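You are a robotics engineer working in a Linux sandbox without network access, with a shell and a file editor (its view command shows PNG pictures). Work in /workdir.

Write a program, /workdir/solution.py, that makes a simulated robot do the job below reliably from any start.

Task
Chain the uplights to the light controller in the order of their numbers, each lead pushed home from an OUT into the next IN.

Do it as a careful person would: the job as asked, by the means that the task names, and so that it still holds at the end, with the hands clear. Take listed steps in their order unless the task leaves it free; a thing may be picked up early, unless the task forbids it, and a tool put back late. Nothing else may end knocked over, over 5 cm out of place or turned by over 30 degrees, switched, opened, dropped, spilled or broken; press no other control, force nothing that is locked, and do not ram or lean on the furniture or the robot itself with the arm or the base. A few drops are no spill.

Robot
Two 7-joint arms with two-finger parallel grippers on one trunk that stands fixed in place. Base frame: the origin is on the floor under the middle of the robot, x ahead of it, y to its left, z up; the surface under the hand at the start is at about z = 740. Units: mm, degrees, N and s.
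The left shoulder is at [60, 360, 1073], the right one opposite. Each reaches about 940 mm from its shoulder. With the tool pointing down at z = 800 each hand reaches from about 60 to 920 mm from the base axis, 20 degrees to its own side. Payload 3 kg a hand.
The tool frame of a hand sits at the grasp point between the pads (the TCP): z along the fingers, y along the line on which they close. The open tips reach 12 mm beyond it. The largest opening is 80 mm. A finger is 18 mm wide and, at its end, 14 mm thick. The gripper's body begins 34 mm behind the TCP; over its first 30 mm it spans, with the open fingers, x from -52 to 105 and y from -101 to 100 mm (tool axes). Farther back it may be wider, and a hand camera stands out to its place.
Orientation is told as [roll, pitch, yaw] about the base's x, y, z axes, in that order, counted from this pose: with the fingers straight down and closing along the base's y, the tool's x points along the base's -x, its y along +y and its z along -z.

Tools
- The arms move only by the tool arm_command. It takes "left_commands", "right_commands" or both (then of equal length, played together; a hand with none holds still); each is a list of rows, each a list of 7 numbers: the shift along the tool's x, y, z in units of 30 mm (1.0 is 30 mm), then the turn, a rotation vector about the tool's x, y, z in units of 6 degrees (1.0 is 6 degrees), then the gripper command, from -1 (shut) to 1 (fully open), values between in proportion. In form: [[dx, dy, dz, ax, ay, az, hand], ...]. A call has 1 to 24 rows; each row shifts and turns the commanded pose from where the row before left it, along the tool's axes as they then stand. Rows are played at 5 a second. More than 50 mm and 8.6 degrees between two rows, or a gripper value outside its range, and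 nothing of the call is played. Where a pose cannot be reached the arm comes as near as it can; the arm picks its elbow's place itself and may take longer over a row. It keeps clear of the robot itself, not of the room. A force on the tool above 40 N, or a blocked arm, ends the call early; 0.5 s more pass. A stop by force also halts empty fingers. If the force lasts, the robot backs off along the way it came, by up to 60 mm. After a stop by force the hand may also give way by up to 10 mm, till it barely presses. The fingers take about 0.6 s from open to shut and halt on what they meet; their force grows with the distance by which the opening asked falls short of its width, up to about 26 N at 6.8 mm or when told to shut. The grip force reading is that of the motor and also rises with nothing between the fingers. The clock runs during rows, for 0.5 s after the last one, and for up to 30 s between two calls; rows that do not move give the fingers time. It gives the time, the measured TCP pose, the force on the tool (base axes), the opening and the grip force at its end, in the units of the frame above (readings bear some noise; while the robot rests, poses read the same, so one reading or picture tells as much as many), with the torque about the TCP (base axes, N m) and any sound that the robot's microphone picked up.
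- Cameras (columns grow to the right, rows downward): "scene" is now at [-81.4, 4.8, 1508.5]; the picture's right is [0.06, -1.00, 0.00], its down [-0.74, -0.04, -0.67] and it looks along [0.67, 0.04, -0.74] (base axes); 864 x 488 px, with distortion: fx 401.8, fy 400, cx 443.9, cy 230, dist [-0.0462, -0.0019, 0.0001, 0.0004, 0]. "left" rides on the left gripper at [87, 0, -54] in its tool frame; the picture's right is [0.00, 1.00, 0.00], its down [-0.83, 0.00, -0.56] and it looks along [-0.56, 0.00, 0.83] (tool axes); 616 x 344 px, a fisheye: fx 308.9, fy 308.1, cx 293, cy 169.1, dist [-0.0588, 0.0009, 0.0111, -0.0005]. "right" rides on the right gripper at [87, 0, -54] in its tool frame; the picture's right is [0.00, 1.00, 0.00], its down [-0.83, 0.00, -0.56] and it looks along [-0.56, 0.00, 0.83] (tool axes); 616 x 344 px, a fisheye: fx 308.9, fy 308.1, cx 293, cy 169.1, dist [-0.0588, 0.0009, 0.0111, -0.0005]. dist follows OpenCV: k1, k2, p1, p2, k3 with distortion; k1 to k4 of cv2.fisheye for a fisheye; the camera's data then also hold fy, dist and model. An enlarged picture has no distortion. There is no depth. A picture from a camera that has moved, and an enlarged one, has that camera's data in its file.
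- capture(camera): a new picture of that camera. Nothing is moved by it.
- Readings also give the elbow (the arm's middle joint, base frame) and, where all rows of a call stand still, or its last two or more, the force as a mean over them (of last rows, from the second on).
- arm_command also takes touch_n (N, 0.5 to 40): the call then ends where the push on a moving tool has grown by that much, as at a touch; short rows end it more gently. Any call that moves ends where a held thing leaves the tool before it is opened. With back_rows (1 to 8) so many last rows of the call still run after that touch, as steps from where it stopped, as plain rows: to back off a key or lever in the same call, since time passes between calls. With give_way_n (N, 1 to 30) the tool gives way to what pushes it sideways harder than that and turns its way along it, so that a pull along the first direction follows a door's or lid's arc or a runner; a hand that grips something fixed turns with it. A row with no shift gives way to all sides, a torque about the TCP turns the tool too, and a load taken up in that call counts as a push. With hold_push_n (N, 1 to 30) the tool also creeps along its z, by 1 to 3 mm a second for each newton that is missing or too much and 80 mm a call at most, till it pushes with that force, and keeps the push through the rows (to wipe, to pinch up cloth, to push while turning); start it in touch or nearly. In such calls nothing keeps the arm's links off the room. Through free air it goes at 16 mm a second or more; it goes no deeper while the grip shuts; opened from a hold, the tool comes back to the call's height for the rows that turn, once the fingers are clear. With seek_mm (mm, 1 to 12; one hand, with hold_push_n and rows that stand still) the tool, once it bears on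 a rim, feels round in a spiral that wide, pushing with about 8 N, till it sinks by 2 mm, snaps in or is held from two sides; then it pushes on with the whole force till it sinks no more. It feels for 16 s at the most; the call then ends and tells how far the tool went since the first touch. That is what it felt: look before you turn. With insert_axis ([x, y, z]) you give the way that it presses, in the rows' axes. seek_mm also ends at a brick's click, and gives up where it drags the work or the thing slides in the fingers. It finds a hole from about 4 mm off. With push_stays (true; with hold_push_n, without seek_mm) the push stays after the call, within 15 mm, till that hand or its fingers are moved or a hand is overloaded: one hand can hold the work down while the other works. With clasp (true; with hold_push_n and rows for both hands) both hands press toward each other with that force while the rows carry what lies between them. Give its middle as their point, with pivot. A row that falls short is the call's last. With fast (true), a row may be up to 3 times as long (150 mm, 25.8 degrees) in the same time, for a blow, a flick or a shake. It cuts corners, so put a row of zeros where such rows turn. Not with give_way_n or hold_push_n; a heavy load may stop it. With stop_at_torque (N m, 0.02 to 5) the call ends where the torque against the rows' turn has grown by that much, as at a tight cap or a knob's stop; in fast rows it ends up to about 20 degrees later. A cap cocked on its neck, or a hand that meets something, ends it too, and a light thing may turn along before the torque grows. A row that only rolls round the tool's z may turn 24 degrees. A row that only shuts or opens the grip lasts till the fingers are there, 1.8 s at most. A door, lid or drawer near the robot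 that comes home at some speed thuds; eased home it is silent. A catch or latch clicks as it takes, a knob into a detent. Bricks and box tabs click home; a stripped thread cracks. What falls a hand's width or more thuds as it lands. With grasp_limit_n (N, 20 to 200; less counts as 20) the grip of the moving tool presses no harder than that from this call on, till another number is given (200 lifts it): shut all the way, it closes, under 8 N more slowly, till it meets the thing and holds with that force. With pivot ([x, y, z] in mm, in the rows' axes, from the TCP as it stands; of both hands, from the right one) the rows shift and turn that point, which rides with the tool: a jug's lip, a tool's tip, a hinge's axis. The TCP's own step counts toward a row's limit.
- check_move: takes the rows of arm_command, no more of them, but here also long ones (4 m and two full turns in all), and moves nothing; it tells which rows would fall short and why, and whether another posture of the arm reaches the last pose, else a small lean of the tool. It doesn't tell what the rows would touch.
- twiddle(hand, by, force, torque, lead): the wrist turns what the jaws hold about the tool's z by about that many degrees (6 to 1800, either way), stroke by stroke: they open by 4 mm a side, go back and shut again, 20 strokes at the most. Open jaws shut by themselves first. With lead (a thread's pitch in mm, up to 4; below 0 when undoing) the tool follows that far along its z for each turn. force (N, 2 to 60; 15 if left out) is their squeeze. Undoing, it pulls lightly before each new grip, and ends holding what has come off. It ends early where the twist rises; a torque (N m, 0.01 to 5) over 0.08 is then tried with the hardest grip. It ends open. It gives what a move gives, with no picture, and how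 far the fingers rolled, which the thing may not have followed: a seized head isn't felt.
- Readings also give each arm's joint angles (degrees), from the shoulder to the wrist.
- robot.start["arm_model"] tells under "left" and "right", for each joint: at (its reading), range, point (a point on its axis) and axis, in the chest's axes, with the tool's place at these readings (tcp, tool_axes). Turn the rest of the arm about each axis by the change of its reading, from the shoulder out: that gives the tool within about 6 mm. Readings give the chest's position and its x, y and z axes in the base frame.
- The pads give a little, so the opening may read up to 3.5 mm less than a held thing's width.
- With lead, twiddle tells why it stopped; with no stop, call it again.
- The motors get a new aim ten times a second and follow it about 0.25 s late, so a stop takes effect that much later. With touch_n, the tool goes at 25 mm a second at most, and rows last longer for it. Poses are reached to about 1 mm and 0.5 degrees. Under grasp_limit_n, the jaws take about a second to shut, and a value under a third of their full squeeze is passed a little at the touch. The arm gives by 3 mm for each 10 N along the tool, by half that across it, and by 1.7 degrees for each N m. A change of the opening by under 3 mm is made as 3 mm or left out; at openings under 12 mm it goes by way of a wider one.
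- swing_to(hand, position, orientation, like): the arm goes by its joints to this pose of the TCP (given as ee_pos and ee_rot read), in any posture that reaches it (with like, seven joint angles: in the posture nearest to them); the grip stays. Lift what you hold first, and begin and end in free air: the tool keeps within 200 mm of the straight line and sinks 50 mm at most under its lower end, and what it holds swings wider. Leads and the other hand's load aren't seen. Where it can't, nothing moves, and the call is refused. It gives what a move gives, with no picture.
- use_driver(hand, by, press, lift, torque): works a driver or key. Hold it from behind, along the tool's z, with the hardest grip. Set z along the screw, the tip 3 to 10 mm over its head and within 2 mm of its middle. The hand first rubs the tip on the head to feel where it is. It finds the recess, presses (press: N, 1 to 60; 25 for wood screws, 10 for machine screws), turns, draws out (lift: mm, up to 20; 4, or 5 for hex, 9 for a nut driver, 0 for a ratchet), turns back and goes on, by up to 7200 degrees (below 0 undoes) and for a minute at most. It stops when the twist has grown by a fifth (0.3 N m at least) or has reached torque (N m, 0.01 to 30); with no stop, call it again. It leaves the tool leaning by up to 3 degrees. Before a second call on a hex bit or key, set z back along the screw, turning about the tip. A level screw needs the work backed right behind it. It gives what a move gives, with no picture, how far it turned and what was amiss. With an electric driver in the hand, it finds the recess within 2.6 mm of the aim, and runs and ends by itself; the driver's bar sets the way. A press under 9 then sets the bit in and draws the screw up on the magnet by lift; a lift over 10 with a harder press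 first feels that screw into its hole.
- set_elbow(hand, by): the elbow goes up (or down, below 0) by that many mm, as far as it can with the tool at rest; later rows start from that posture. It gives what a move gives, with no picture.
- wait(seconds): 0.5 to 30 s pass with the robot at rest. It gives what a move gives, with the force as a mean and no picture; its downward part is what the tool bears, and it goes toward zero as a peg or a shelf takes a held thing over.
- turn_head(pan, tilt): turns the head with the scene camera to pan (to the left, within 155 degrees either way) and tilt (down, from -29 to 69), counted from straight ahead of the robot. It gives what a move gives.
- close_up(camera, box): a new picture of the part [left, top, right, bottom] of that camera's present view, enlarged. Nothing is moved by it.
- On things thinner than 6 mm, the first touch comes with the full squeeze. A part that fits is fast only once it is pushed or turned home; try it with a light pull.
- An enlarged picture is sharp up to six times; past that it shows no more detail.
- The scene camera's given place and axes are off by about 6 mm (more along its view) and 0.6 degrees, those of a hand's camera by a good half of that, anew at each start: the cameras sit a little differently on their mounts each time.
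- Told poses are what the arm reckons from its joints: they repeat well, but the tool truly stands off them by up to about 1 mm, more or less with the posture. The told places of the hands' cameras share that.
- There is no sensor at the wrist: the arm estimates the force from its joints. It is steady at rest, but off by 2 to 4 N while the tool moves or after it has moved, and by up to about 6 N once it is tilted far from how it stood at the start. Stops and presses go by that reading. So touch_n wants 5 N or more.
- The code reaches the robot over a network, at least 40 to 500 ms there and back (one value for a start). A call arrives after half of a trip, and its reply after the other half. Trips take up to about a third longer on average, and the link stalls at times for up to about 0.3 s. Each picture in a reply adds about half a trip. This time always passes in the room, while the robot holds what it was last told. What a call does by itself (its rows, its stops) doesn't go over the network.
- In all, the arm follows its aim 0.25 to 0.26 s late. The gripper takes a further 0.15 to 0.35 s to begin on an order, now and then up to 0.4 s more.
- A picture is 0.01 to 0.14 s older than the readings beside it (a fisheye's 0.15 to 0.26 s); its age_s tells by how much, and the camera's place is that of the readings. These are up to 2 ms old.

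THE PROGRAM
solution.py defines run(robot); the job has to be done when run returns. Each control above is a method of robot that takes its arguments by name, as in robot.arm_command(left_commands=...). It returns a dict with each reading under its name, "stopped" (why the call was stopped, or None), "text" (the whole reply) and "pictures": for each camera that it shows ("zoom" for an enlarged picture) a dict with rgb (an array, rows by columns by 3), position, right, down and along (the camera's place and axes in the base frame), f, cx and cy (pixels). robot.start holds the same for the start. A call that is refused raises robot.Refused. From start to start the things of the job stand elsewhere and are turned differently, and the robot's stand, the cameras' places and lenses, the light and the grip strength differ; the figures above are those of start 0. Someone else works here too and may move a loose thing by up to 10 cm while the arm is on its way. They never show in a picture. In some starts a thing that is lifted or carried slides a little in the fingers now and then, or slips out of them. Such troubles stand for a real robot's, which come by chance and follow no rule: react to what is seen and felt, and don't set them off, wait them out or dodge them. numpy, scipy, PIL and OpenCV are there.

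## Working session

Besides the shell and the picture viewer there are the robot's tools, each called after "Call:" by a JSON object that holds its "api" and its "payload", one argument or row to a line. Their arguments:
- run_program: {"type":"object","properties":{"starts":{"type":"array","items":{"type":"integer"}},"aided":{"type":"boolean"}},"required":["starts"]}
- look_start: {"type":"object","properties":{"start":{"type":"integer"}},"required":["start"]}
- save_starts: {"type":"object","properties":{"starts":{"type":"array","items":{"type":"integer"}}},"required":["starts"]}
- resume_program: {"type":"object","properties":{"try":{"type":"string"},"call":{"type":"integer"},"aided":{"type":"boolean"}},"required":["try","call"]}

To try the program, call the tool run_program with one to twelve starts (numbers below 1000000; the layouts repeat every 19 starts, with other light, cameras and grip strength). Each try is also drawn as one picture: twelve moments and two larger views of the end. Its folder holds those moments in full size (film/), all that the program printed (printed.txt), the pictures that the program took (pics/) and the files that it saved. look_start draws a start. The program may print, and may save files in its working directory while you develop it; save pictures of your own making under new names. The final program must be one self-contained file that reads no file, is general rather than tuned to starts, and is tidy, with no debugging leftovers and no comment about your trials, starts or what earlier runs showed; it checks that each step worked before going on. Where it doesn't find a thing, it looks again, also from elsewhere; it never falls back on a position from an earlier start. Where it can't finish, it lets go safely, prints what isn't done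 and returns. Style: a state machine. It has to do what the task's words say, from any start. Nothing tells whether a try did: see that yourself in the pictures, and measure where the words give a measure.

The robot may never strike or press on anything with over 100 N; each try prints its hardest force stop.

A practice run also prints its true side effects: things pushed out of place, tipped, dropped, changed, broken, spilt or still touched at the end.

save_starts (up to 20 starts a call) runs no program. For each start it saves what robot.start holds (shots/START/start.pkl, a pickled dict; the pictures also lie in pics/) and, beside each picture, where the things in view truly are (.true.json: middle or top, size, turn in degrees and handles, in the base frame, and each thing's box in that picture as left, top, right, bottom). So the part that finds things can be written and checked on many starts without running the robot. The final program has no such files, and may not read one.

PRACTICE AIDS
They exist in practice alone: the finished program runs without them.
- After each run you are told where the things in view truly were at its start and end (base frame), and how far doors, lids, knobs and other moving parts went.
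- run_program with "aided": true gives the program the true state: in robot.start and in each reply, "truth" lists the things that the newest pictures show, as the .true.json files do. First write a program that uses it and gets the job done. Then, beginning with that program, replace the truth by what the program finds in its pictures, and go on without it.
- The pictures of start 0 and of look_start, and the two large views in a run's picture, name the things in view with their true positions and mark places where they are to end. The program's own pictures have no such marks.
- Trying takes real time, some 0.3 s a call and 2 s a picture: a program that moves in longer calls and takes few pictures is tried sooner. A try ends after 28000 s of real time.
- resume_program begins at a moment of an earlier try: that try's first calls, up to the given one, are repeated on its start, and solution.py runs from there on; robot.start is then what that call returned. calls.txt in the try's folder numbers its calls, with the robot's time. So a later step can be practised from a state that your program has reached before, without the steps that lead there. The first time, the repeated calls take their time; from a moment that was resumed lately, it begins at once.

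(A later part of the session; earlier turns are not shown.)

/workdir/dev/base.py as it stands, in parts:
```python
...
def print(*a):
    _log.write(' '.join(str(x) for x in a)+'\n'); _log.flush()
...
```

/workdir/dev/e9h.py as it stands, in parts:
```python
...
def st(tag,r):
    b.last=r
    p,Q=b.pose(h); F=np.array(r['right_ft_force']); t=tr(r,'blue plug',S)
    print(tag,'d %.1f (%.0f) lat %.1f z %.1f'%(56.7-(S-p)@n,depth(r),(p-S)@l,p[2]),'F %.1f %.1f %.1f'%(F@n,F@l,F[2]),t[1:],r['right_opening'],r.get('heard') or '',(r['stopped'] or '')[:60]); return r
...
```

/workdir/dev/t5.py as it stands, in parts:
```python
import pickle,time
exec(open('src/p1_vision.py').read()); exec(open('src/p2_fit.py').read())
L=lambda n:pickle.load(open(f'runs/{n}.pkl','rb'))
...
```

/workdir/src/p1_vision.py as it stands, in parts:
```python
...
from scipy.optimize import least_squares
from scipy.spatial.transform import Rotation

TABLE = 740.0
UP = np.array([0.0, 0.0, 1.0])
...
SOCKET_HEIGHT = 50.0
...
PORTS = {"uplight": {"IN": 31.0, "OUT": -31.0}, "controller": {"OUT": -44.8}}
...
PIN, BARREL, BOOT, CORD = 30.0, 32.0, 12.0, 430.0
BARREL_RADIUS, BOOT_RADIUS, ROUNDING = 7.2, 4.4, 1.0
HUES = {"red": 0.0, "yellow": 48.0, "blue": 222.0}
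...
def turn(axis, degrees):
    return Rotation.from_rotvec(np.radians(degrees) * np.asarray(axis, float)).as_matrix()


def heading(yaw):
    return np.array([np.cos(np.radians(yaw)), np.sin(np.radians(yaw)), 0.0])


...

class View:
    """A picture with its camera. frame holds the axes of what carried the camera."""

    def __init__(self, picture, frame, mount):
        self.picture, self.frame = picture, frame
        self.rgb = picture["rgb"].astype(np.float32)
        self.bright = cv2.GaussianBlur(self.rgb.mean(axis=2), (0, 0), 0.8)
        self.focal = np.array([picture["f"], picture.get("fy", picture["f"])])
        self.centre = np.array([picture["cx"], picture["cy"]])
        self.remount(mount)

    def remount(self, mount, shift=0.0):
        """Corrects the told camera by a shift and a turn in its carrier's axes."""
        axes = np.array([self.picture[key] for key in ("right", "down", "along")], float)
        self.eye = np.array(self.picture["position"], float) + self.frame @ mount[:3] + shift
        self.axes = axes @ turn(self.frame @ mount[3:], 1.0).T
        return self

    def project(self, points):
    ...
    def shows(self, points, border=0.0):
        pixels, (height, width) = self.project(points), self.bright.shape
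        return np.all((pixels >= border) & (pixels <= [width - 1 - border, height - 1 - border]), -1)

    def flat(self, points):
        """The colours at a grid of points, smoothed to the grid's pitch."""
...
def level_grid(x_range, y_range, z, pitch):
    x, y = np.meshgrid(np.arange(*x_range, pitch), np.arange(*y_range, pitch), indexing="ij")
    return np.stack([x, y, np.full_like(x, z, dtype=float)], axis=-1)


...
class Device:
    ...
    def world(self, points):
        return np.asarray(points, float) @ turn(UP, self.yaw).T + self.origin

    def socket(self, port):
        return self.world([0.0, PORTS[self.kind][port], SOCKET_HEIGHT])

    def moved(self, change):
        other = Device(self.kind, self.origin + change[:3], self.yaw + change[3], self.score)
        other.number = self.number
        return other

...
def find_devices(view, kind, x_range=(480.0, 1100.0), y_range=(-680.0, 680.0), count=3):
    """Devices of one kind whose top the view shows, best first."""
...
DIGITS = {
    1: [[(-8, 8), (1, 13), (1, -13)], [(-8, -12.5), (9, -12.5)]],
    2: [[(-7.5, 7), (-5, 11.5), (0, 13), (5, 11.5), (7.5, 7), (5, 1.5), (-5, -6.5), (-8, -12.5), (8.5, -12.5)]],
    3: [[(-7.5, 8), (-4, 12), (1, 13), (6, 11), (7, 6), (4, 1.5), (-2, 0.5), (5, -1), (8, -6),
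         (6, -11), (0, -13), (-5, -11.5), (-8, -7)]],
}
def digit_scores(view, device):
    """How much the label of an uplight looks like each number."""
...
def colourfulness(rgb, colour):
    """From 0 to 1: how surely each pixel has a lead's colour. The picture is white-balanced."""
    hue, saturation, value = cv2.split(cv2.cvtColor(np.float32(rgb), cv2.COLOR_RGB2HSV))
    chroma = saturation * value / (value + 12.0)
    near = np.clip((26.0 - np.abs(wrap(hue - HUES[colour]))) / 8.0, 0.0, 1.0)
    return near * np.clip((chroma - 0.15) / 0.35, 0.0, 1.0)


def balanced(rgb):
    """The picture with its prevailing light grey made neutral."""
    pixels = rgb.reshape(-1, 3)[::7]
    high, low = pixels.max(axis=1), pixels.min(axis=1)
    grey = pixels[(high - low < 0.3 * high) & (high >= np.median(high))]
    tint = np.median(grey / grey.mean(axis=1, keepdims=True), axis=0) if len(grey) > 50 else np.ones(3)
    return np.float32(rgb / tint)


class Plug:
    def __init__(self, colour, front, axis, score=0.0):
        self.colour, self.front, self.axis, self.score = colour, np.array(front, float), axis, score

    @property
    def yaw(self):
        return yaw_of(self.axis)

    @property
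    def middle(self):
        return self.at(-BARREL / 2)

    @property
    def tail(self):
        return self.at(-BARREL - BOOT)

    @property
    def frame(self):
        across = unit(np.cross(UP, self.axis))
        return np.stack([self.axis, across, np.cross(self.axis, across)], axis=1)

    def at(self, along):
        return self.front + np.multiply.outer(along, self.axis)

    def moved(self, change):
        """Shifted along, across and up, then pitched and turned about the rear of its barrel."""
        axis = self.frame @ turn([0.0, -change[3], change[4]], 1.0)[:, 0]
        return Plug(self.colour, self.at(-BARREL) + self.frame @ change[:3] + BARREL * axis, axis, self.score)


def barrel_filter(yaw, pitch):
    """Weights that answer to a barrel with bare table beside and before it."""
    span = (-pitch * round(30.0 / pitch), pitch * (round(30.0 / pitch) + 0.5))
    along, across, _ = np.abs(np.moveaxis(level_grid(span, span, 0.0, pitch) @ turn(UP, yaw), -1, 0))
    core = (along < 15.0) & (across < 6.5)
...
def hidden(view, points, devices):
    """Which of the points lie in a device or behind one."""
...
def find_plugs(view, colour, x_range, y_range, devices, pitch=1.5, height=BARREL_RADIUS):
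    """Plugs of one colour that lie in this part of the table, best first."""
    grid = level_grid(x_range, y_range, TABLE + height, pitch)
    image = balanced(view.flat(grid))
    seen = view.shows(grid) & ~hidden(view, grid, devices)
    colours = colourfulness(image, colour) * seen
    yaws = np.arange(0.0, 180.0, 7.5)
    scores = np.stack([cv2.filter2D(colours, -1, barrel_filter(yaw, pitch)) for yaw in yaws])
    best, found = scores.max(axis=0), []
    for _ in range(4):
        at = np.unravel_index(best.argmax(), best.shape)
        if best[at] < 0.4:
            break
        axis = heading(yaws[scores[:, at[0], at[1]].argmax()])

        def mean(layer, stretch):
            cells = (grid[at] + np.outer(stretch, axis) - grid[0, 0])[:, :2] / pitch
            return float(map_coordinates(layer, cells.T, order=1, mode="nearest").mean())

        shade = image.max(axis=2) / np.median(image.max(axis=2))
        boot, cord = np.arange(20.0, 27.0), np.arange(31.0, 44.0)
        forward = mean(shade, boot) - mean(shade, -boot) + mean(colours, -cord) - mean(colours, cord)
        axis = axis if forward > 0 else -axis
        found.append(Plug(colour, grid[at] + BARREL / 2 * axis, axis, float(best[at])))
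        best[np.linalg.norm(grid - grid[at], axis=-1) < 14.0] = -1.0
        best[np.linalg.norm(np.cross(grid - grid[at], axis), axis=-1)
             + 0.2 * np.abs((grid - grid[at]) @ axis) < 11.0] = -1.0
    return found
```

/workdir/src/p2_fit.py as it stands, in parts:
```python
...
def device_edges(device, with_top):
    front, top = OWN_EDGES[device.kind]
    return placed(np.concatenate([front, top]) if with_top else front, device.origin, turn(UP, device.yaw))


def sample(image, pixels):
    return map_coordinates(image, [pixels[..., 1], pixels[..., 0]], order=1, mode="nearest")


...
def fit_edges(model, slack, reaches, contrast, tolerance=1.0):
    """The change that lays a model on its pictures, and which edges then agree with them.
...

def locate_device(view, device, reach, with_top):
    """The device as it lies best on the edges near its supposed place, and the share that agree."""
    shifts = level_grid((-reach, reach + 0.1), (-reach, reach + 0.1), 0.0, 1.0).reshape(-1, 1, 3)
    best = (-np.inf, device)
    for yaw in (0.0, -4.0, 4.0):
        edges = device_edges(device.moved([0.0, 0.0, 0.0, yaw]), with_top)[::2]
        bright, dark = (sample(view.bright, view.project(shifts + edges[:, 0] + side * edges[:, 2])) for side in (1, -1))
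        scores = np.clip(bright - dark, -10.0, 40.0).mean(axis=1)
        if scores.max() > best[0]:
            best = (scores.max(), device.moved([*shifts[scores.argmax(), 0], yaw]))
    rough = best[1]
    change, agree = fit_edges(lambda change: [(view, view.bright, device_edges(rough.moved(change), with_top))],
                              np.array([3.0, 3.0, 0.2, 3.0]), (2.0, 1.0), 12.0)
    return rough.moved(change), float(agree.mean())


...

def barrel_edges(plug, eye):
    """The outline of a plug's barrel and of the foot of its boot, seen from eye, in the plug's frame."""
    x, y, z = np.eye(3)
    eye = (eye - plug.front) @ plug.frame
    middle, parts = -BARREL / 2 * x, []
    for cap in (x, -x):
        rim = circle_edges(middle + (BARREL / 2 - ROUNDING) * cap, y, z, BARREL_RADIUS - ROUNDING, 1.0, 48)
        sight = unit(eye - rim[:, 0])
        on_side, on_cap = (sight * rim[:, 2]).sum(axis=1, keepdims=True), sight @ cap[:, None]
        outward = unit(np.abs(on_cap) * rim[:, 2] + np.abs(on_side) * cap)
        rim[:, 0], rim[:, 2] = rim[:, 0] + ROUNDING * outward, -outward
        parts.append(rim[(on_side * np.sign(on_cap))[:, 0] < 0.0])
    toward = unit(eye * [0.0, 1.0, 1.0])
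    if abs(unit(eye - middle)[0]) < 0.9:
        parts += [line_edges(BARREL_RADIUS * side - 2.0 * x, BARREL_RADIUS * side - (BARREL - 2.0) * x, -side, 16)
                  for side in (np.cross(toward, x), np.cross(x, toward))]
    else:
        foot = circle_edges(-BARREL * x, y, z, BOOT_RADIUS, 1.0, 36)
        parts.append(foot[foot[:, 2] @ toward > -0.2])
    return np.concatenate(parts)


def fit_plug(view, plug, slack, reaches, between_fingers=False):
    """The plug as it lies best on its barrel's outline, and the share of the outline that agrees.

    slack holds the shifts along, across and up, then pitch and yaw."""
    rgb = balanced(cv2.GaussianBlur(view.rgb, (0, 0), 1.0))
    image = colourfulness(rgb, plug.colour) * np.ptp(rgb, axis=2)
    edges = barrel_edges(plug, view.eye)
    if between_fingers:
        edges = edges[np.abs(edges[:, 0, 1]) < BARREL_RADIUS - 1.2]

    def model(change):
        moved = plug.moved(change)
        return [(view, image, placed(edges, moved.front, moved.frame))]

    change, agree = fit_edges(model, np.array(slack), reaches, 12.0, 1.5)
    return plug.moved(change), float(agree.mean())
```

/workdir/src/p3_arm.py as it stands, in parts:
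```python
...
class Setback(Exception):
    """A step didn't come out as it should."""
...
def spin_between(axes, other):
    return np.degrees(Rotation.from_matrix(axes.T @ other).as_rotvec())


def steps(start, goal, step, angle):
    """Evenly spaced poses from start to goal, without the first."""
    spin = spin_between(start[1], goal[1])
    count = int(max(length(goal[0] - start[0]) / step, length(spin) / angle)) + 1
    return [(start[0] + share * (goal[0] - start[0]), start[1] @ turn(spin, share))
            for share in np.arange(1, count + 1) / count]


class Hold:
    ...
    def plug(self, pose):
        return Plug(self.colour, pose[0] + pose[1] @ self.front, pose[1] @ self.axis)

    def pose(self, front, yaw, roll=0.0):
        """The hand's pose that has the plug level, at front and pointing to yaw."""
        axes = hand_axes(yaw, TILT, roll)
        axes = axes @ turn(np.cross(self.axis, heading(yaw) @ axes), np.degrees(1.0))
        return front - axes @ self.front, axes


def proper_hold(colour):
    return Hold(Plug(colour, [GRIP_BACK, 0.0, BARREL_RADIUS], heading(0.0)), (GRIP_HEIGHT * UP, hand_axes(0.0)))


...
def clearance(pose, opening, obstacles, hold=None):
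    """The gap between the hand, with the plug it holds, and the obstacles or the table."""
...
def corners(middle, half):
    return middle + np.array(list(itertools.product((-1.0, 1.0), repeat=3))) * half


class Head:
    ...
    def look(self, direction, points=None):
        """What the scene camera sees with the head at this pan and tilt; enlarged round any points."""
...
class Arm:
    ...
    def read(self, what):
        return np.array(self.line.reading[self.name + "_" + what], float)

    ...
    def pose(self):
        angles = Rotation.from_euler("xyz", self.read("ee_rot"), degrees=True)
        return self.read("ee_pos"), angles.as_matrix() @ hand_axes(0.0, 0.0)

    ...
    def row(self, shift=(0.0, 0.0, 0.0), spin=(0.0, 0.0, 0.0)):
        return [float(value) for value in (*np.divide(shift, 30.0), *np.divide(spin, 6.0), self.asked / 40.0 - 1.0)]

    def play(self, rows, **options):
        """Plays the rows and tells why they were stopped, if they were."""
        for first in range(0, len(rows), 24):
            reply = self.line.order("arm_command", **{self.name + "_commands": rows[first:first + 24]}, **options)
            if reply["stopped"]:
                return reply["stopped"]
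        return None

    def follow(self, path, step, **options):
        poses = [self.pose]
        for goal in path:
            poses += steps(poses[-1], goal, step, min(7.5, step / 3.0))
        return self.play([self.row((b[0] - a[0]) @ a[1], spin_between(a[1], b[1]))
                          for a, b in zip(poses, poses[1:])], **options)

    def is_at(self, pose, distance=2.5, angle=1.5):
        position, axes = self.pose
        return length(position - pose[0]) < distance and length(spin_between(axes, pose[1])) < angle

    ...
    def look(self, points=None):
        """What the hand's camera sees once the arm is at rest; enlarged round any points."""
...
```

View /workdir/v/a.png

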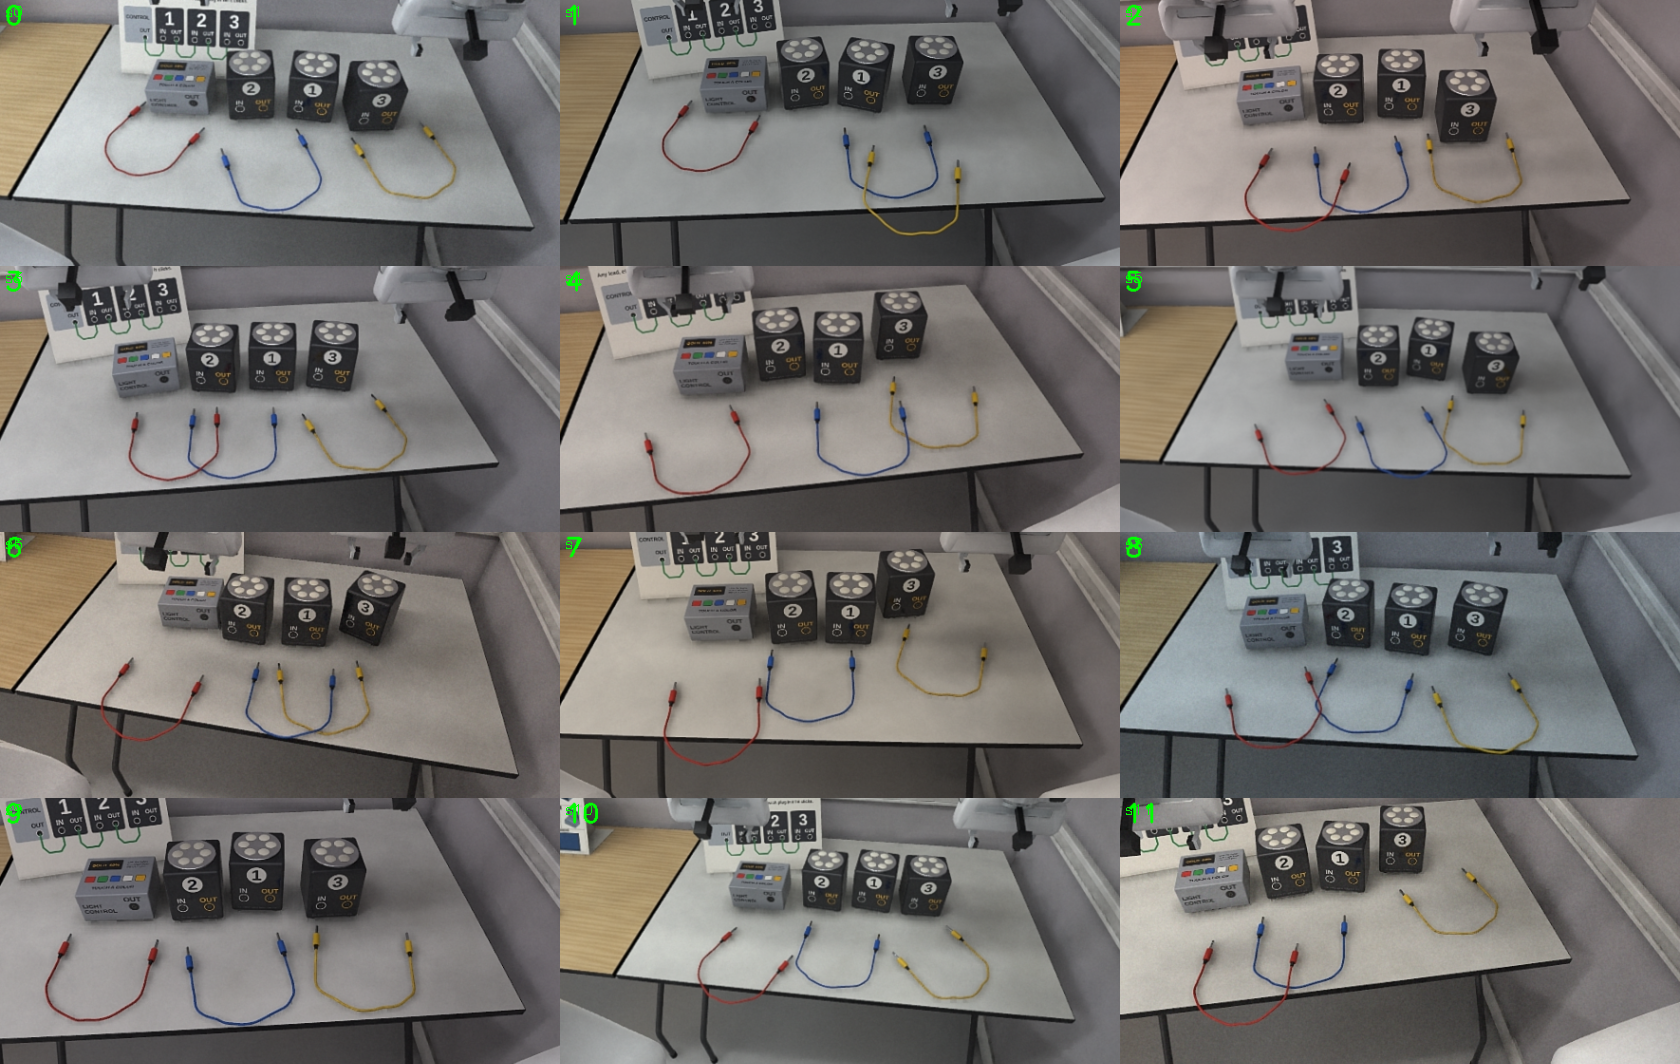

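```bash
cd /workdir && python3 - <<'E'
import re
p=open('src/p1_vision.py').read()
p=p.replace("from scipy.spatial.transform import Rotation","from scipy.spatial.distance import cdist\nfrom scipy.spatial.transform import Rotation")
p=p.replace('''        return Plug(self.colour, self.at(-BARREL) + self.frame @ change[:3] + BARREL * axis, axis, self.score)
''','''        return Plug(self.colour, self.at(-BARREL) + self.frame @ change[:3] + BARREL * axis, axis, self.score)

    def distance(self, points):
        """Distance of points from the barrel and the boot."""
        along = np.clip((points - self.front) @ self.axis, BARREL_RADIUS - BARREL - BOOT, 0.0)
        return np.linalg.norm(points - self.at(along), axis=-1) - BARREL_RADIUS
''')
open('src/p1_vision.py','w').write(p)

p=open('src/p2_fit.py').read()
old=p[p.index('def locate_device'):p.index('def barrel_edges')]
new='''def locate_device(view, device, reach, from_above):
    """The device as it lies best on the edges near its supposed place, and the share that agree.

    A view from the front tells little about its turn, which is then kept nearly as it is."""
    shifts = level_grid((-reach, reach + 0.1), (-reach, reach + 0.1), 0.0, 1.0).reshape(-1, 1, 3)
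    best = (-np.inf, device)
    for yaw in (0.0, -4.0, 4.0) if from_above else (0.0,):
        edges = device_edges(device.moved([0.0, 0.0, 0.0, yaw]), from_above)[::2]
        bright, dark = (sample(view.bright, view.project(shifts + edges[:, 0] + side * edges[:, 2])) for side in (1, -1))
        scores = np.clip(bright - dark, -10.0, 40.0).mean(axis=1)
        if scores.max() > best[0]:
            best = (scores.max(), device.moved([*shifts[scores.argmax(), 0], yaw]))
    rough, slack = best[1], np.array([3.0, 3.0, 0.2, 3.0] if from_above else [3.0, 3.0, 1.0, 0.15])
    change, agree = fit_edges(lambda change: [(view, view.bright, device_edges(rough.moved(change), from_above))],
                              slack, (2.5, 1.5, 1.0), 12.0)
    return rough.moved(change), float(agree.mean())


def calibrate_hand(views, device):
    """A hand camera's error on its mount, the pose of the device that it saw, and the share that agree."""
    def model(change):
        edges = device_edges(device.moved(change[6:10]), True)
        return [(view.remount(change[:6], shift), view.bright, edges)
                for view, shift in zip(views, change[10:].reshape(-1, 3))]

    slack = np.array([3.0] * 3 + [0.35] * 3 + [5.0, 5.0, 0.3, 3.0] + [0.4] * 3 * len(views))
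    change, agree = fit_edges(model, slack, (5.0, 3.0, 1.5, 1.0), 12.0)
    return change[:6], device.moved(change[6:10]), float(agree.mean())


def calibrate_head(view, seen, measured):
    """The scene camera's error, from devices as its view had them and as the hands measured them."""
    slack = np.array([6.0, 6.0, 12.0, 0.6, 0.6, 0.6])
    pixels = view.project(np.concatenate([device_edges(device, True)[::8, 0] for device in seen]))
    edges = np.concatenate([device_edges(device, True) for device in measured])
    points = np.concatenate([device_edges(device, True)[::8, 0] for device in measured])
    rough = least_squares(lambda mount: np.append(view.remount(mount).project(points) - pixels, mount / slack),
                          np.zeros(6), x_scale=slack).x
    change, agree = fit_edges(lambda change: [(view.remount(rough + change), view.bright, edges)],
                              slack / 2, (3.0, 1.5), 12.0, 0.6)
    return rough + change, float(agree.mean())


'''
p=p.replace(old,new)
open('src/p2_fit.py','w').write(p)

p=open('src/p3_arm.py').read()
old=p[p.index('    def follow(self'):p.index('    def is_at(self')]
new='''    def trace(self, poses, **options):
        """Makes the steps that lie between the poses, from wherever the arm was last sent."""
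        return self.play([self.row((b[0] - a[0]) @ a[1], spin_between(a[1], b[1]))
                          for a, b in zip(poses, poses[1:])], **options)

    def follow(self, path, step, **options):
        poses = [self.pose]
        for goal in path:
            poses += steps(poses[-1], goal, step, min(7.5, step / 3.0))
        return self.trace(poses, **options)

'''
p=p.replace(old,new)
open('src/p3_arm.py','w').write(p)
E
cat > src/p4_bench.py <<'E'


# ---------------------------------------------------------------- what is on the table
# A socket is told by its device's number (0 for the controller) and its port.

CHAIN = [((number, "OUT"), (number + 1, "IN")) for number in range(3)]
SOCKETS = [(number, port) for number in range(4) for port in PORTS["uplight" if number else "controller"]]


def numbered(view, devices):
    """The devices in the order of the chain, by the numbers on their labels."""
    uplights = [device for device in devices if device.kind == "uplight"]
    scores = [digit_scores(view, device) for device in uplights]
    ranked = sorted(((sum(score[number] for score, number in zip(scores, order)), order)
                     for order in itertools.permutations(DIGITS)), reverse=True)
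    if ranked[0][0] - ranked[1][0] < 0.1:
        raise Setback("the numbers on the uplights can't be read")
    for device, number in zip(uplights, ranked[0][1]):
        device.number = number
    return sorted(devices, key=lambda device: device.number)


def table_edge(view, devices):
    """A point of the table's front edge and the direction from it into the table."""
    middle = np.mean([device.origin for device in devices], axis=0)
    grid, choices = level_grid((-500.0, -120.0), (-300.0, 300.0), 0.0, 4.0), []
    for yaw in np.arange(-25.0, 26.0, 1.5):
        profile = np.median(view.flat(grid @ turn(UP, yaw).T + middle).max(axis=2), axis=1)
        rise = profile[2:] - profile[:-2]
        choices.append((rise.max(), yaw, grid[rise.argmax() + 1, 0, 0]))
    _, yaw, offset = max(choices)
    return middle + offset * heading(yaw), heading(yaw)


def plug_in(view, device, port):
    """The plug that sticks in a socket, if there is one."""
    local = level_grid((-90.0, 30.0), (-36.0, 36.1), 0.0, 1.0) + [0.0, PORTS[device.kind][port], SOCKET_HEIGHT]
    image = view.flat(device.world(local)) / tint_of(view.rgb)
    rows = slice(90 - 44, 90 - 11)
    choices = []
    for colour in HUES:
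        scores = cv2.filter2D(colourfulness(image, colour), -1, barrel_filter(0.0, 1.0))[rows, 32:41].max(axis=1)
        near_best = scores > scores.max() - 0.03
        choices.append((float(scores.max()), colour, float(local[rows, 0, 0][near_best].mean()) + BARREL / 2))
    score, colour, front = max(choices)
    if score < 0.45:
        return None
    return Plug(colour, device.socket(port) + front * device.inward, device.inward, score)


def coloured_points(view, x_range, y_range, devices, pitch):
    """Where on the table each lead's colour shows."""
    grid = level_grid(x_range, y_range, TABLE + CORD_RADIUS, pitch)
    image, seen = view.flat(grid) / tint_of(view.rgb), view.shows(grid) & ~hidden(view, grid, devices)
    return {colour: grid[seen & (colourfulness(image, colour) > 0.4)] for colour in HUES}


class Bench:
    """The devices, the plugs and the cords as the scene camera shows them."""

    def __init__(self, head, direction, area):
        wide = head.look(direction, area)
        rough = [device for kind, count in (("controller", 1), ("uplight", 3))
                 for device in find_devices(wide, kind, count=count) if device.score > 1.1]
        if len(rough) < 4:
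            raise Setback("not all devices are in view")
        self.close = head.look(direction, np.concatenate([corners(device.middle, 90.0) for device in rough]))
        self.devices = numbered(self.close, [locate_device(self.close, device, 8.0, True)[0] for device in rough])
        self.edge, self.inward = table_edge(wide, self.devices)
        found = {(number, port): plug_in(self.close, self.devices[number], port) for number, port in SOCKETS}
        self.plugged = {socket: plug for socket, plug in found.items() if plug}
        origins = np.array([device.origin for device in self.devices])
        low, high = origins.min(axis=0) - [380.0, 350.0, 0.0], origins.max(axis=0) + [140.0, 350.0, 0.0]
        self.area = np.concatenate([corners((low + high) / 2, (high - low) / 2), origins + [140.0, 0.0, 180.0]])
        ranges = (low[0], high[0]), (low[1], high[1])
        self.cords = coloured_points(wide, *ranges, self.devices, 2.5)
        self.loose = {}
        for colour in HUES:
            count = 2 - sum(plug.colour == colour for plug in self.plugged.values())
            plugs = find_plugs(wide, colour, *ranges, self.devices) if count > 0 else []
            self.loose[colour] = [plug for plug in plugs if plug.score > 0.5 and self.margin(plug.middle) > 0.0][:count]

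    @property
    def obstacles(self):
        return self.devices + list(self.plugged.values())

    def margin(self, points):
        """How far points lie from the table's front edge."""
        return (points - self.edge) @ self.inward

    def seat(self, socket):
        """A plug as it would sit in the socket."""
        device = self.devices[socket[0]]
        return Plug(None, device.socket(socket[1]), device.inward)

    def gap(self, socket):
        """By how much the plug in a socket stands out."""
        seat = self.seat(socket)
        return float((seat.front - self.plugged[socket].front) @ seat.axis)
E
python3 - <<'E'
p=open('/workdir/src/p1_vision.py').read()
old=p[p.index('def balanced'):p.index('class Plug')]
new='''def tint_of(rgb):
    """The colour cast of a picture's prevailing light grey."""
    pixels = rgb.reshape(-1, 3)[::7]
    high, low = pixels.max(axis=1), pixels.min(axis=1)
    grey = pixels[(high - low < 0.3 * high) & (high >= np.median(high))]
    return np.float32(np.median(grey / grey.mean(axis=1, keepdims=True), axis=0) if len(grey) > 50 else np.ones(3))


'''
p=p.replace(old,new).replace("image = balanced(view.flat(grid))","image = view.flat(grid) / view.tint")
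p=p.replace("BARREL_RADIUS, BOOT_RADIUS, ROUNDING = 7.2, 4.4, 1.0","BARREL_RADIUS, BOOT_RADIUS, CORD_RADIUS, ROUNDING = 7.2, 4.4, 2.5, 1.0")
# tint is a property of the view
p=p.replace(new,'')
p=p.replace("class View:",new+"class View:")
p=p.replace("        self.focal = np.array([picture","        self.tint = tint_of(self.rgb)\n        self.focal = np.array([picture")
open('/workdir/src/p1_vision.py','w').write(p)
p=open('/workdir/src/p2_fit.py').read()
p=p.replace("rgb = balanced(cv2.GaussianBlur(view.rgb, (0, 0), 1.0))","rgb = cv2.GaussianBlur(view.rgb, (0, 0), 1.0) / view.tint")
open('/workdir/src/p2_fit.py','w').write(p)
p=open('/workdir/src/p4_bench.py').read()
p=p.replace("tint_of(view.rgb)","view.tint")
open('/workdir/src/p4_bench.py','w').write(p)
E
cat > dev/t6.py <<'E'
import pickle,time,glob
for f in sorted(glob.glob('src/p[1-4]*.py')): exec(open(f).read())
LAY=pickle.load(open('dev/layouts.pkl','rb'))
def seat(D,s): return Plug('x',D[s[0]].socket(s[1]),D[s[0]].inward)
for i,(T,P) in LAY.items():
    if len(T)<4: continue
    D=[Device(*T[k]) for k in (0,2,1,3)]; line=''; done=[]
    for s in [s for l in CHAIN for s in l]:
        h=proper_hold('red'); st=seat(D,s); out=[]
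        for obst in ([d for d in D if d is not D[s[0]]]+done,):
            rolls=np.arange(-60,61,3)
            c=np.array([min(clearance(h.pose(st.at(a),st.yaw,r),16,obst) for a in(0,-20)) for r in rolls])
            for w in (4,2,0):
                m=np.array([c[max(0,k-w):k+w+1].min() for k in range(len(c))]); k=np.argmax(np.minimum(m,7)-abs(rolls)*.01)
                out.append((m[k],rolls[k]))
        line+=' |'+('      .          ' if out[0][0]>=7 and out[0][1]==0 else '%3d@%3d %3d %3d  '%(*out[0],out[1][0],out[2][0]))
        done.append(st)
    print('%2d'%i,line)
E
python3 dev/t6.py
```

```text
 0  |      .           |      .           |      .           |      .           |      .           |      .          
 1  |      .           |  8@ 24   8   8   |      .           |      .           |  7@-15   7   7   |  7@ 12   7   7  
 2  |  3@-33   9   9   |      .           | -8@-33  -2   4   |      .           |      .           |      .          
 3  |      .           |      .           |      .           |      .           |      .           |  7@ 27   7   7  
 4  |      .           |      .           |      .           |  4@  6   6   8   | -2@-27   0   2   |  4@ 33   8   8  
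 5  | 10@-30  10  10   |-12@ 45  -2   6   |  7@ 15   7   8   |      .           |      .           |      .          
 6  | -4@-39   4   7   |      .           |      .           |      .           |      .           |-16@ 54 -12  -2  
 7  |      .           |      .           |      .           |      .           |      .           |  2@ 36   7   7  
 8  |      .           |      .           |      .           |      .           |      .           | -3@ 39   5   9  
 9  |      .           |  2@ 36   3  10   |  6@  0   6   6   |      .           |      .           |      .          
10  |      .           |  1@ 36   4   8   |      .           |  9@ 12   9   9   |      .           |      .          
11  |      .           |  8@ 30   8   8   |      .           |      .           |      .           | -3@ 39   5   9  
12  |      .           |  1@ 36   3  10   |      .           |      .           |      .           |      .          
14  |      .           |      .           |      .           |      .           |      .           |      .          
15  |      .           |      .           |      .           |  7@ 21   7   7   |  5@  0   5   5   |-15@ 45  -7   2  
16  |      .           |      .           |      .           |      .           |      .           |      .          
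17  |      .           |      .           |      .           | 10@ 12  10  10   |      .           |      .          
18  |      .           |      .           |      .           |      .           |  7@ -6   7   9   |  4@ 33   8   8  
```

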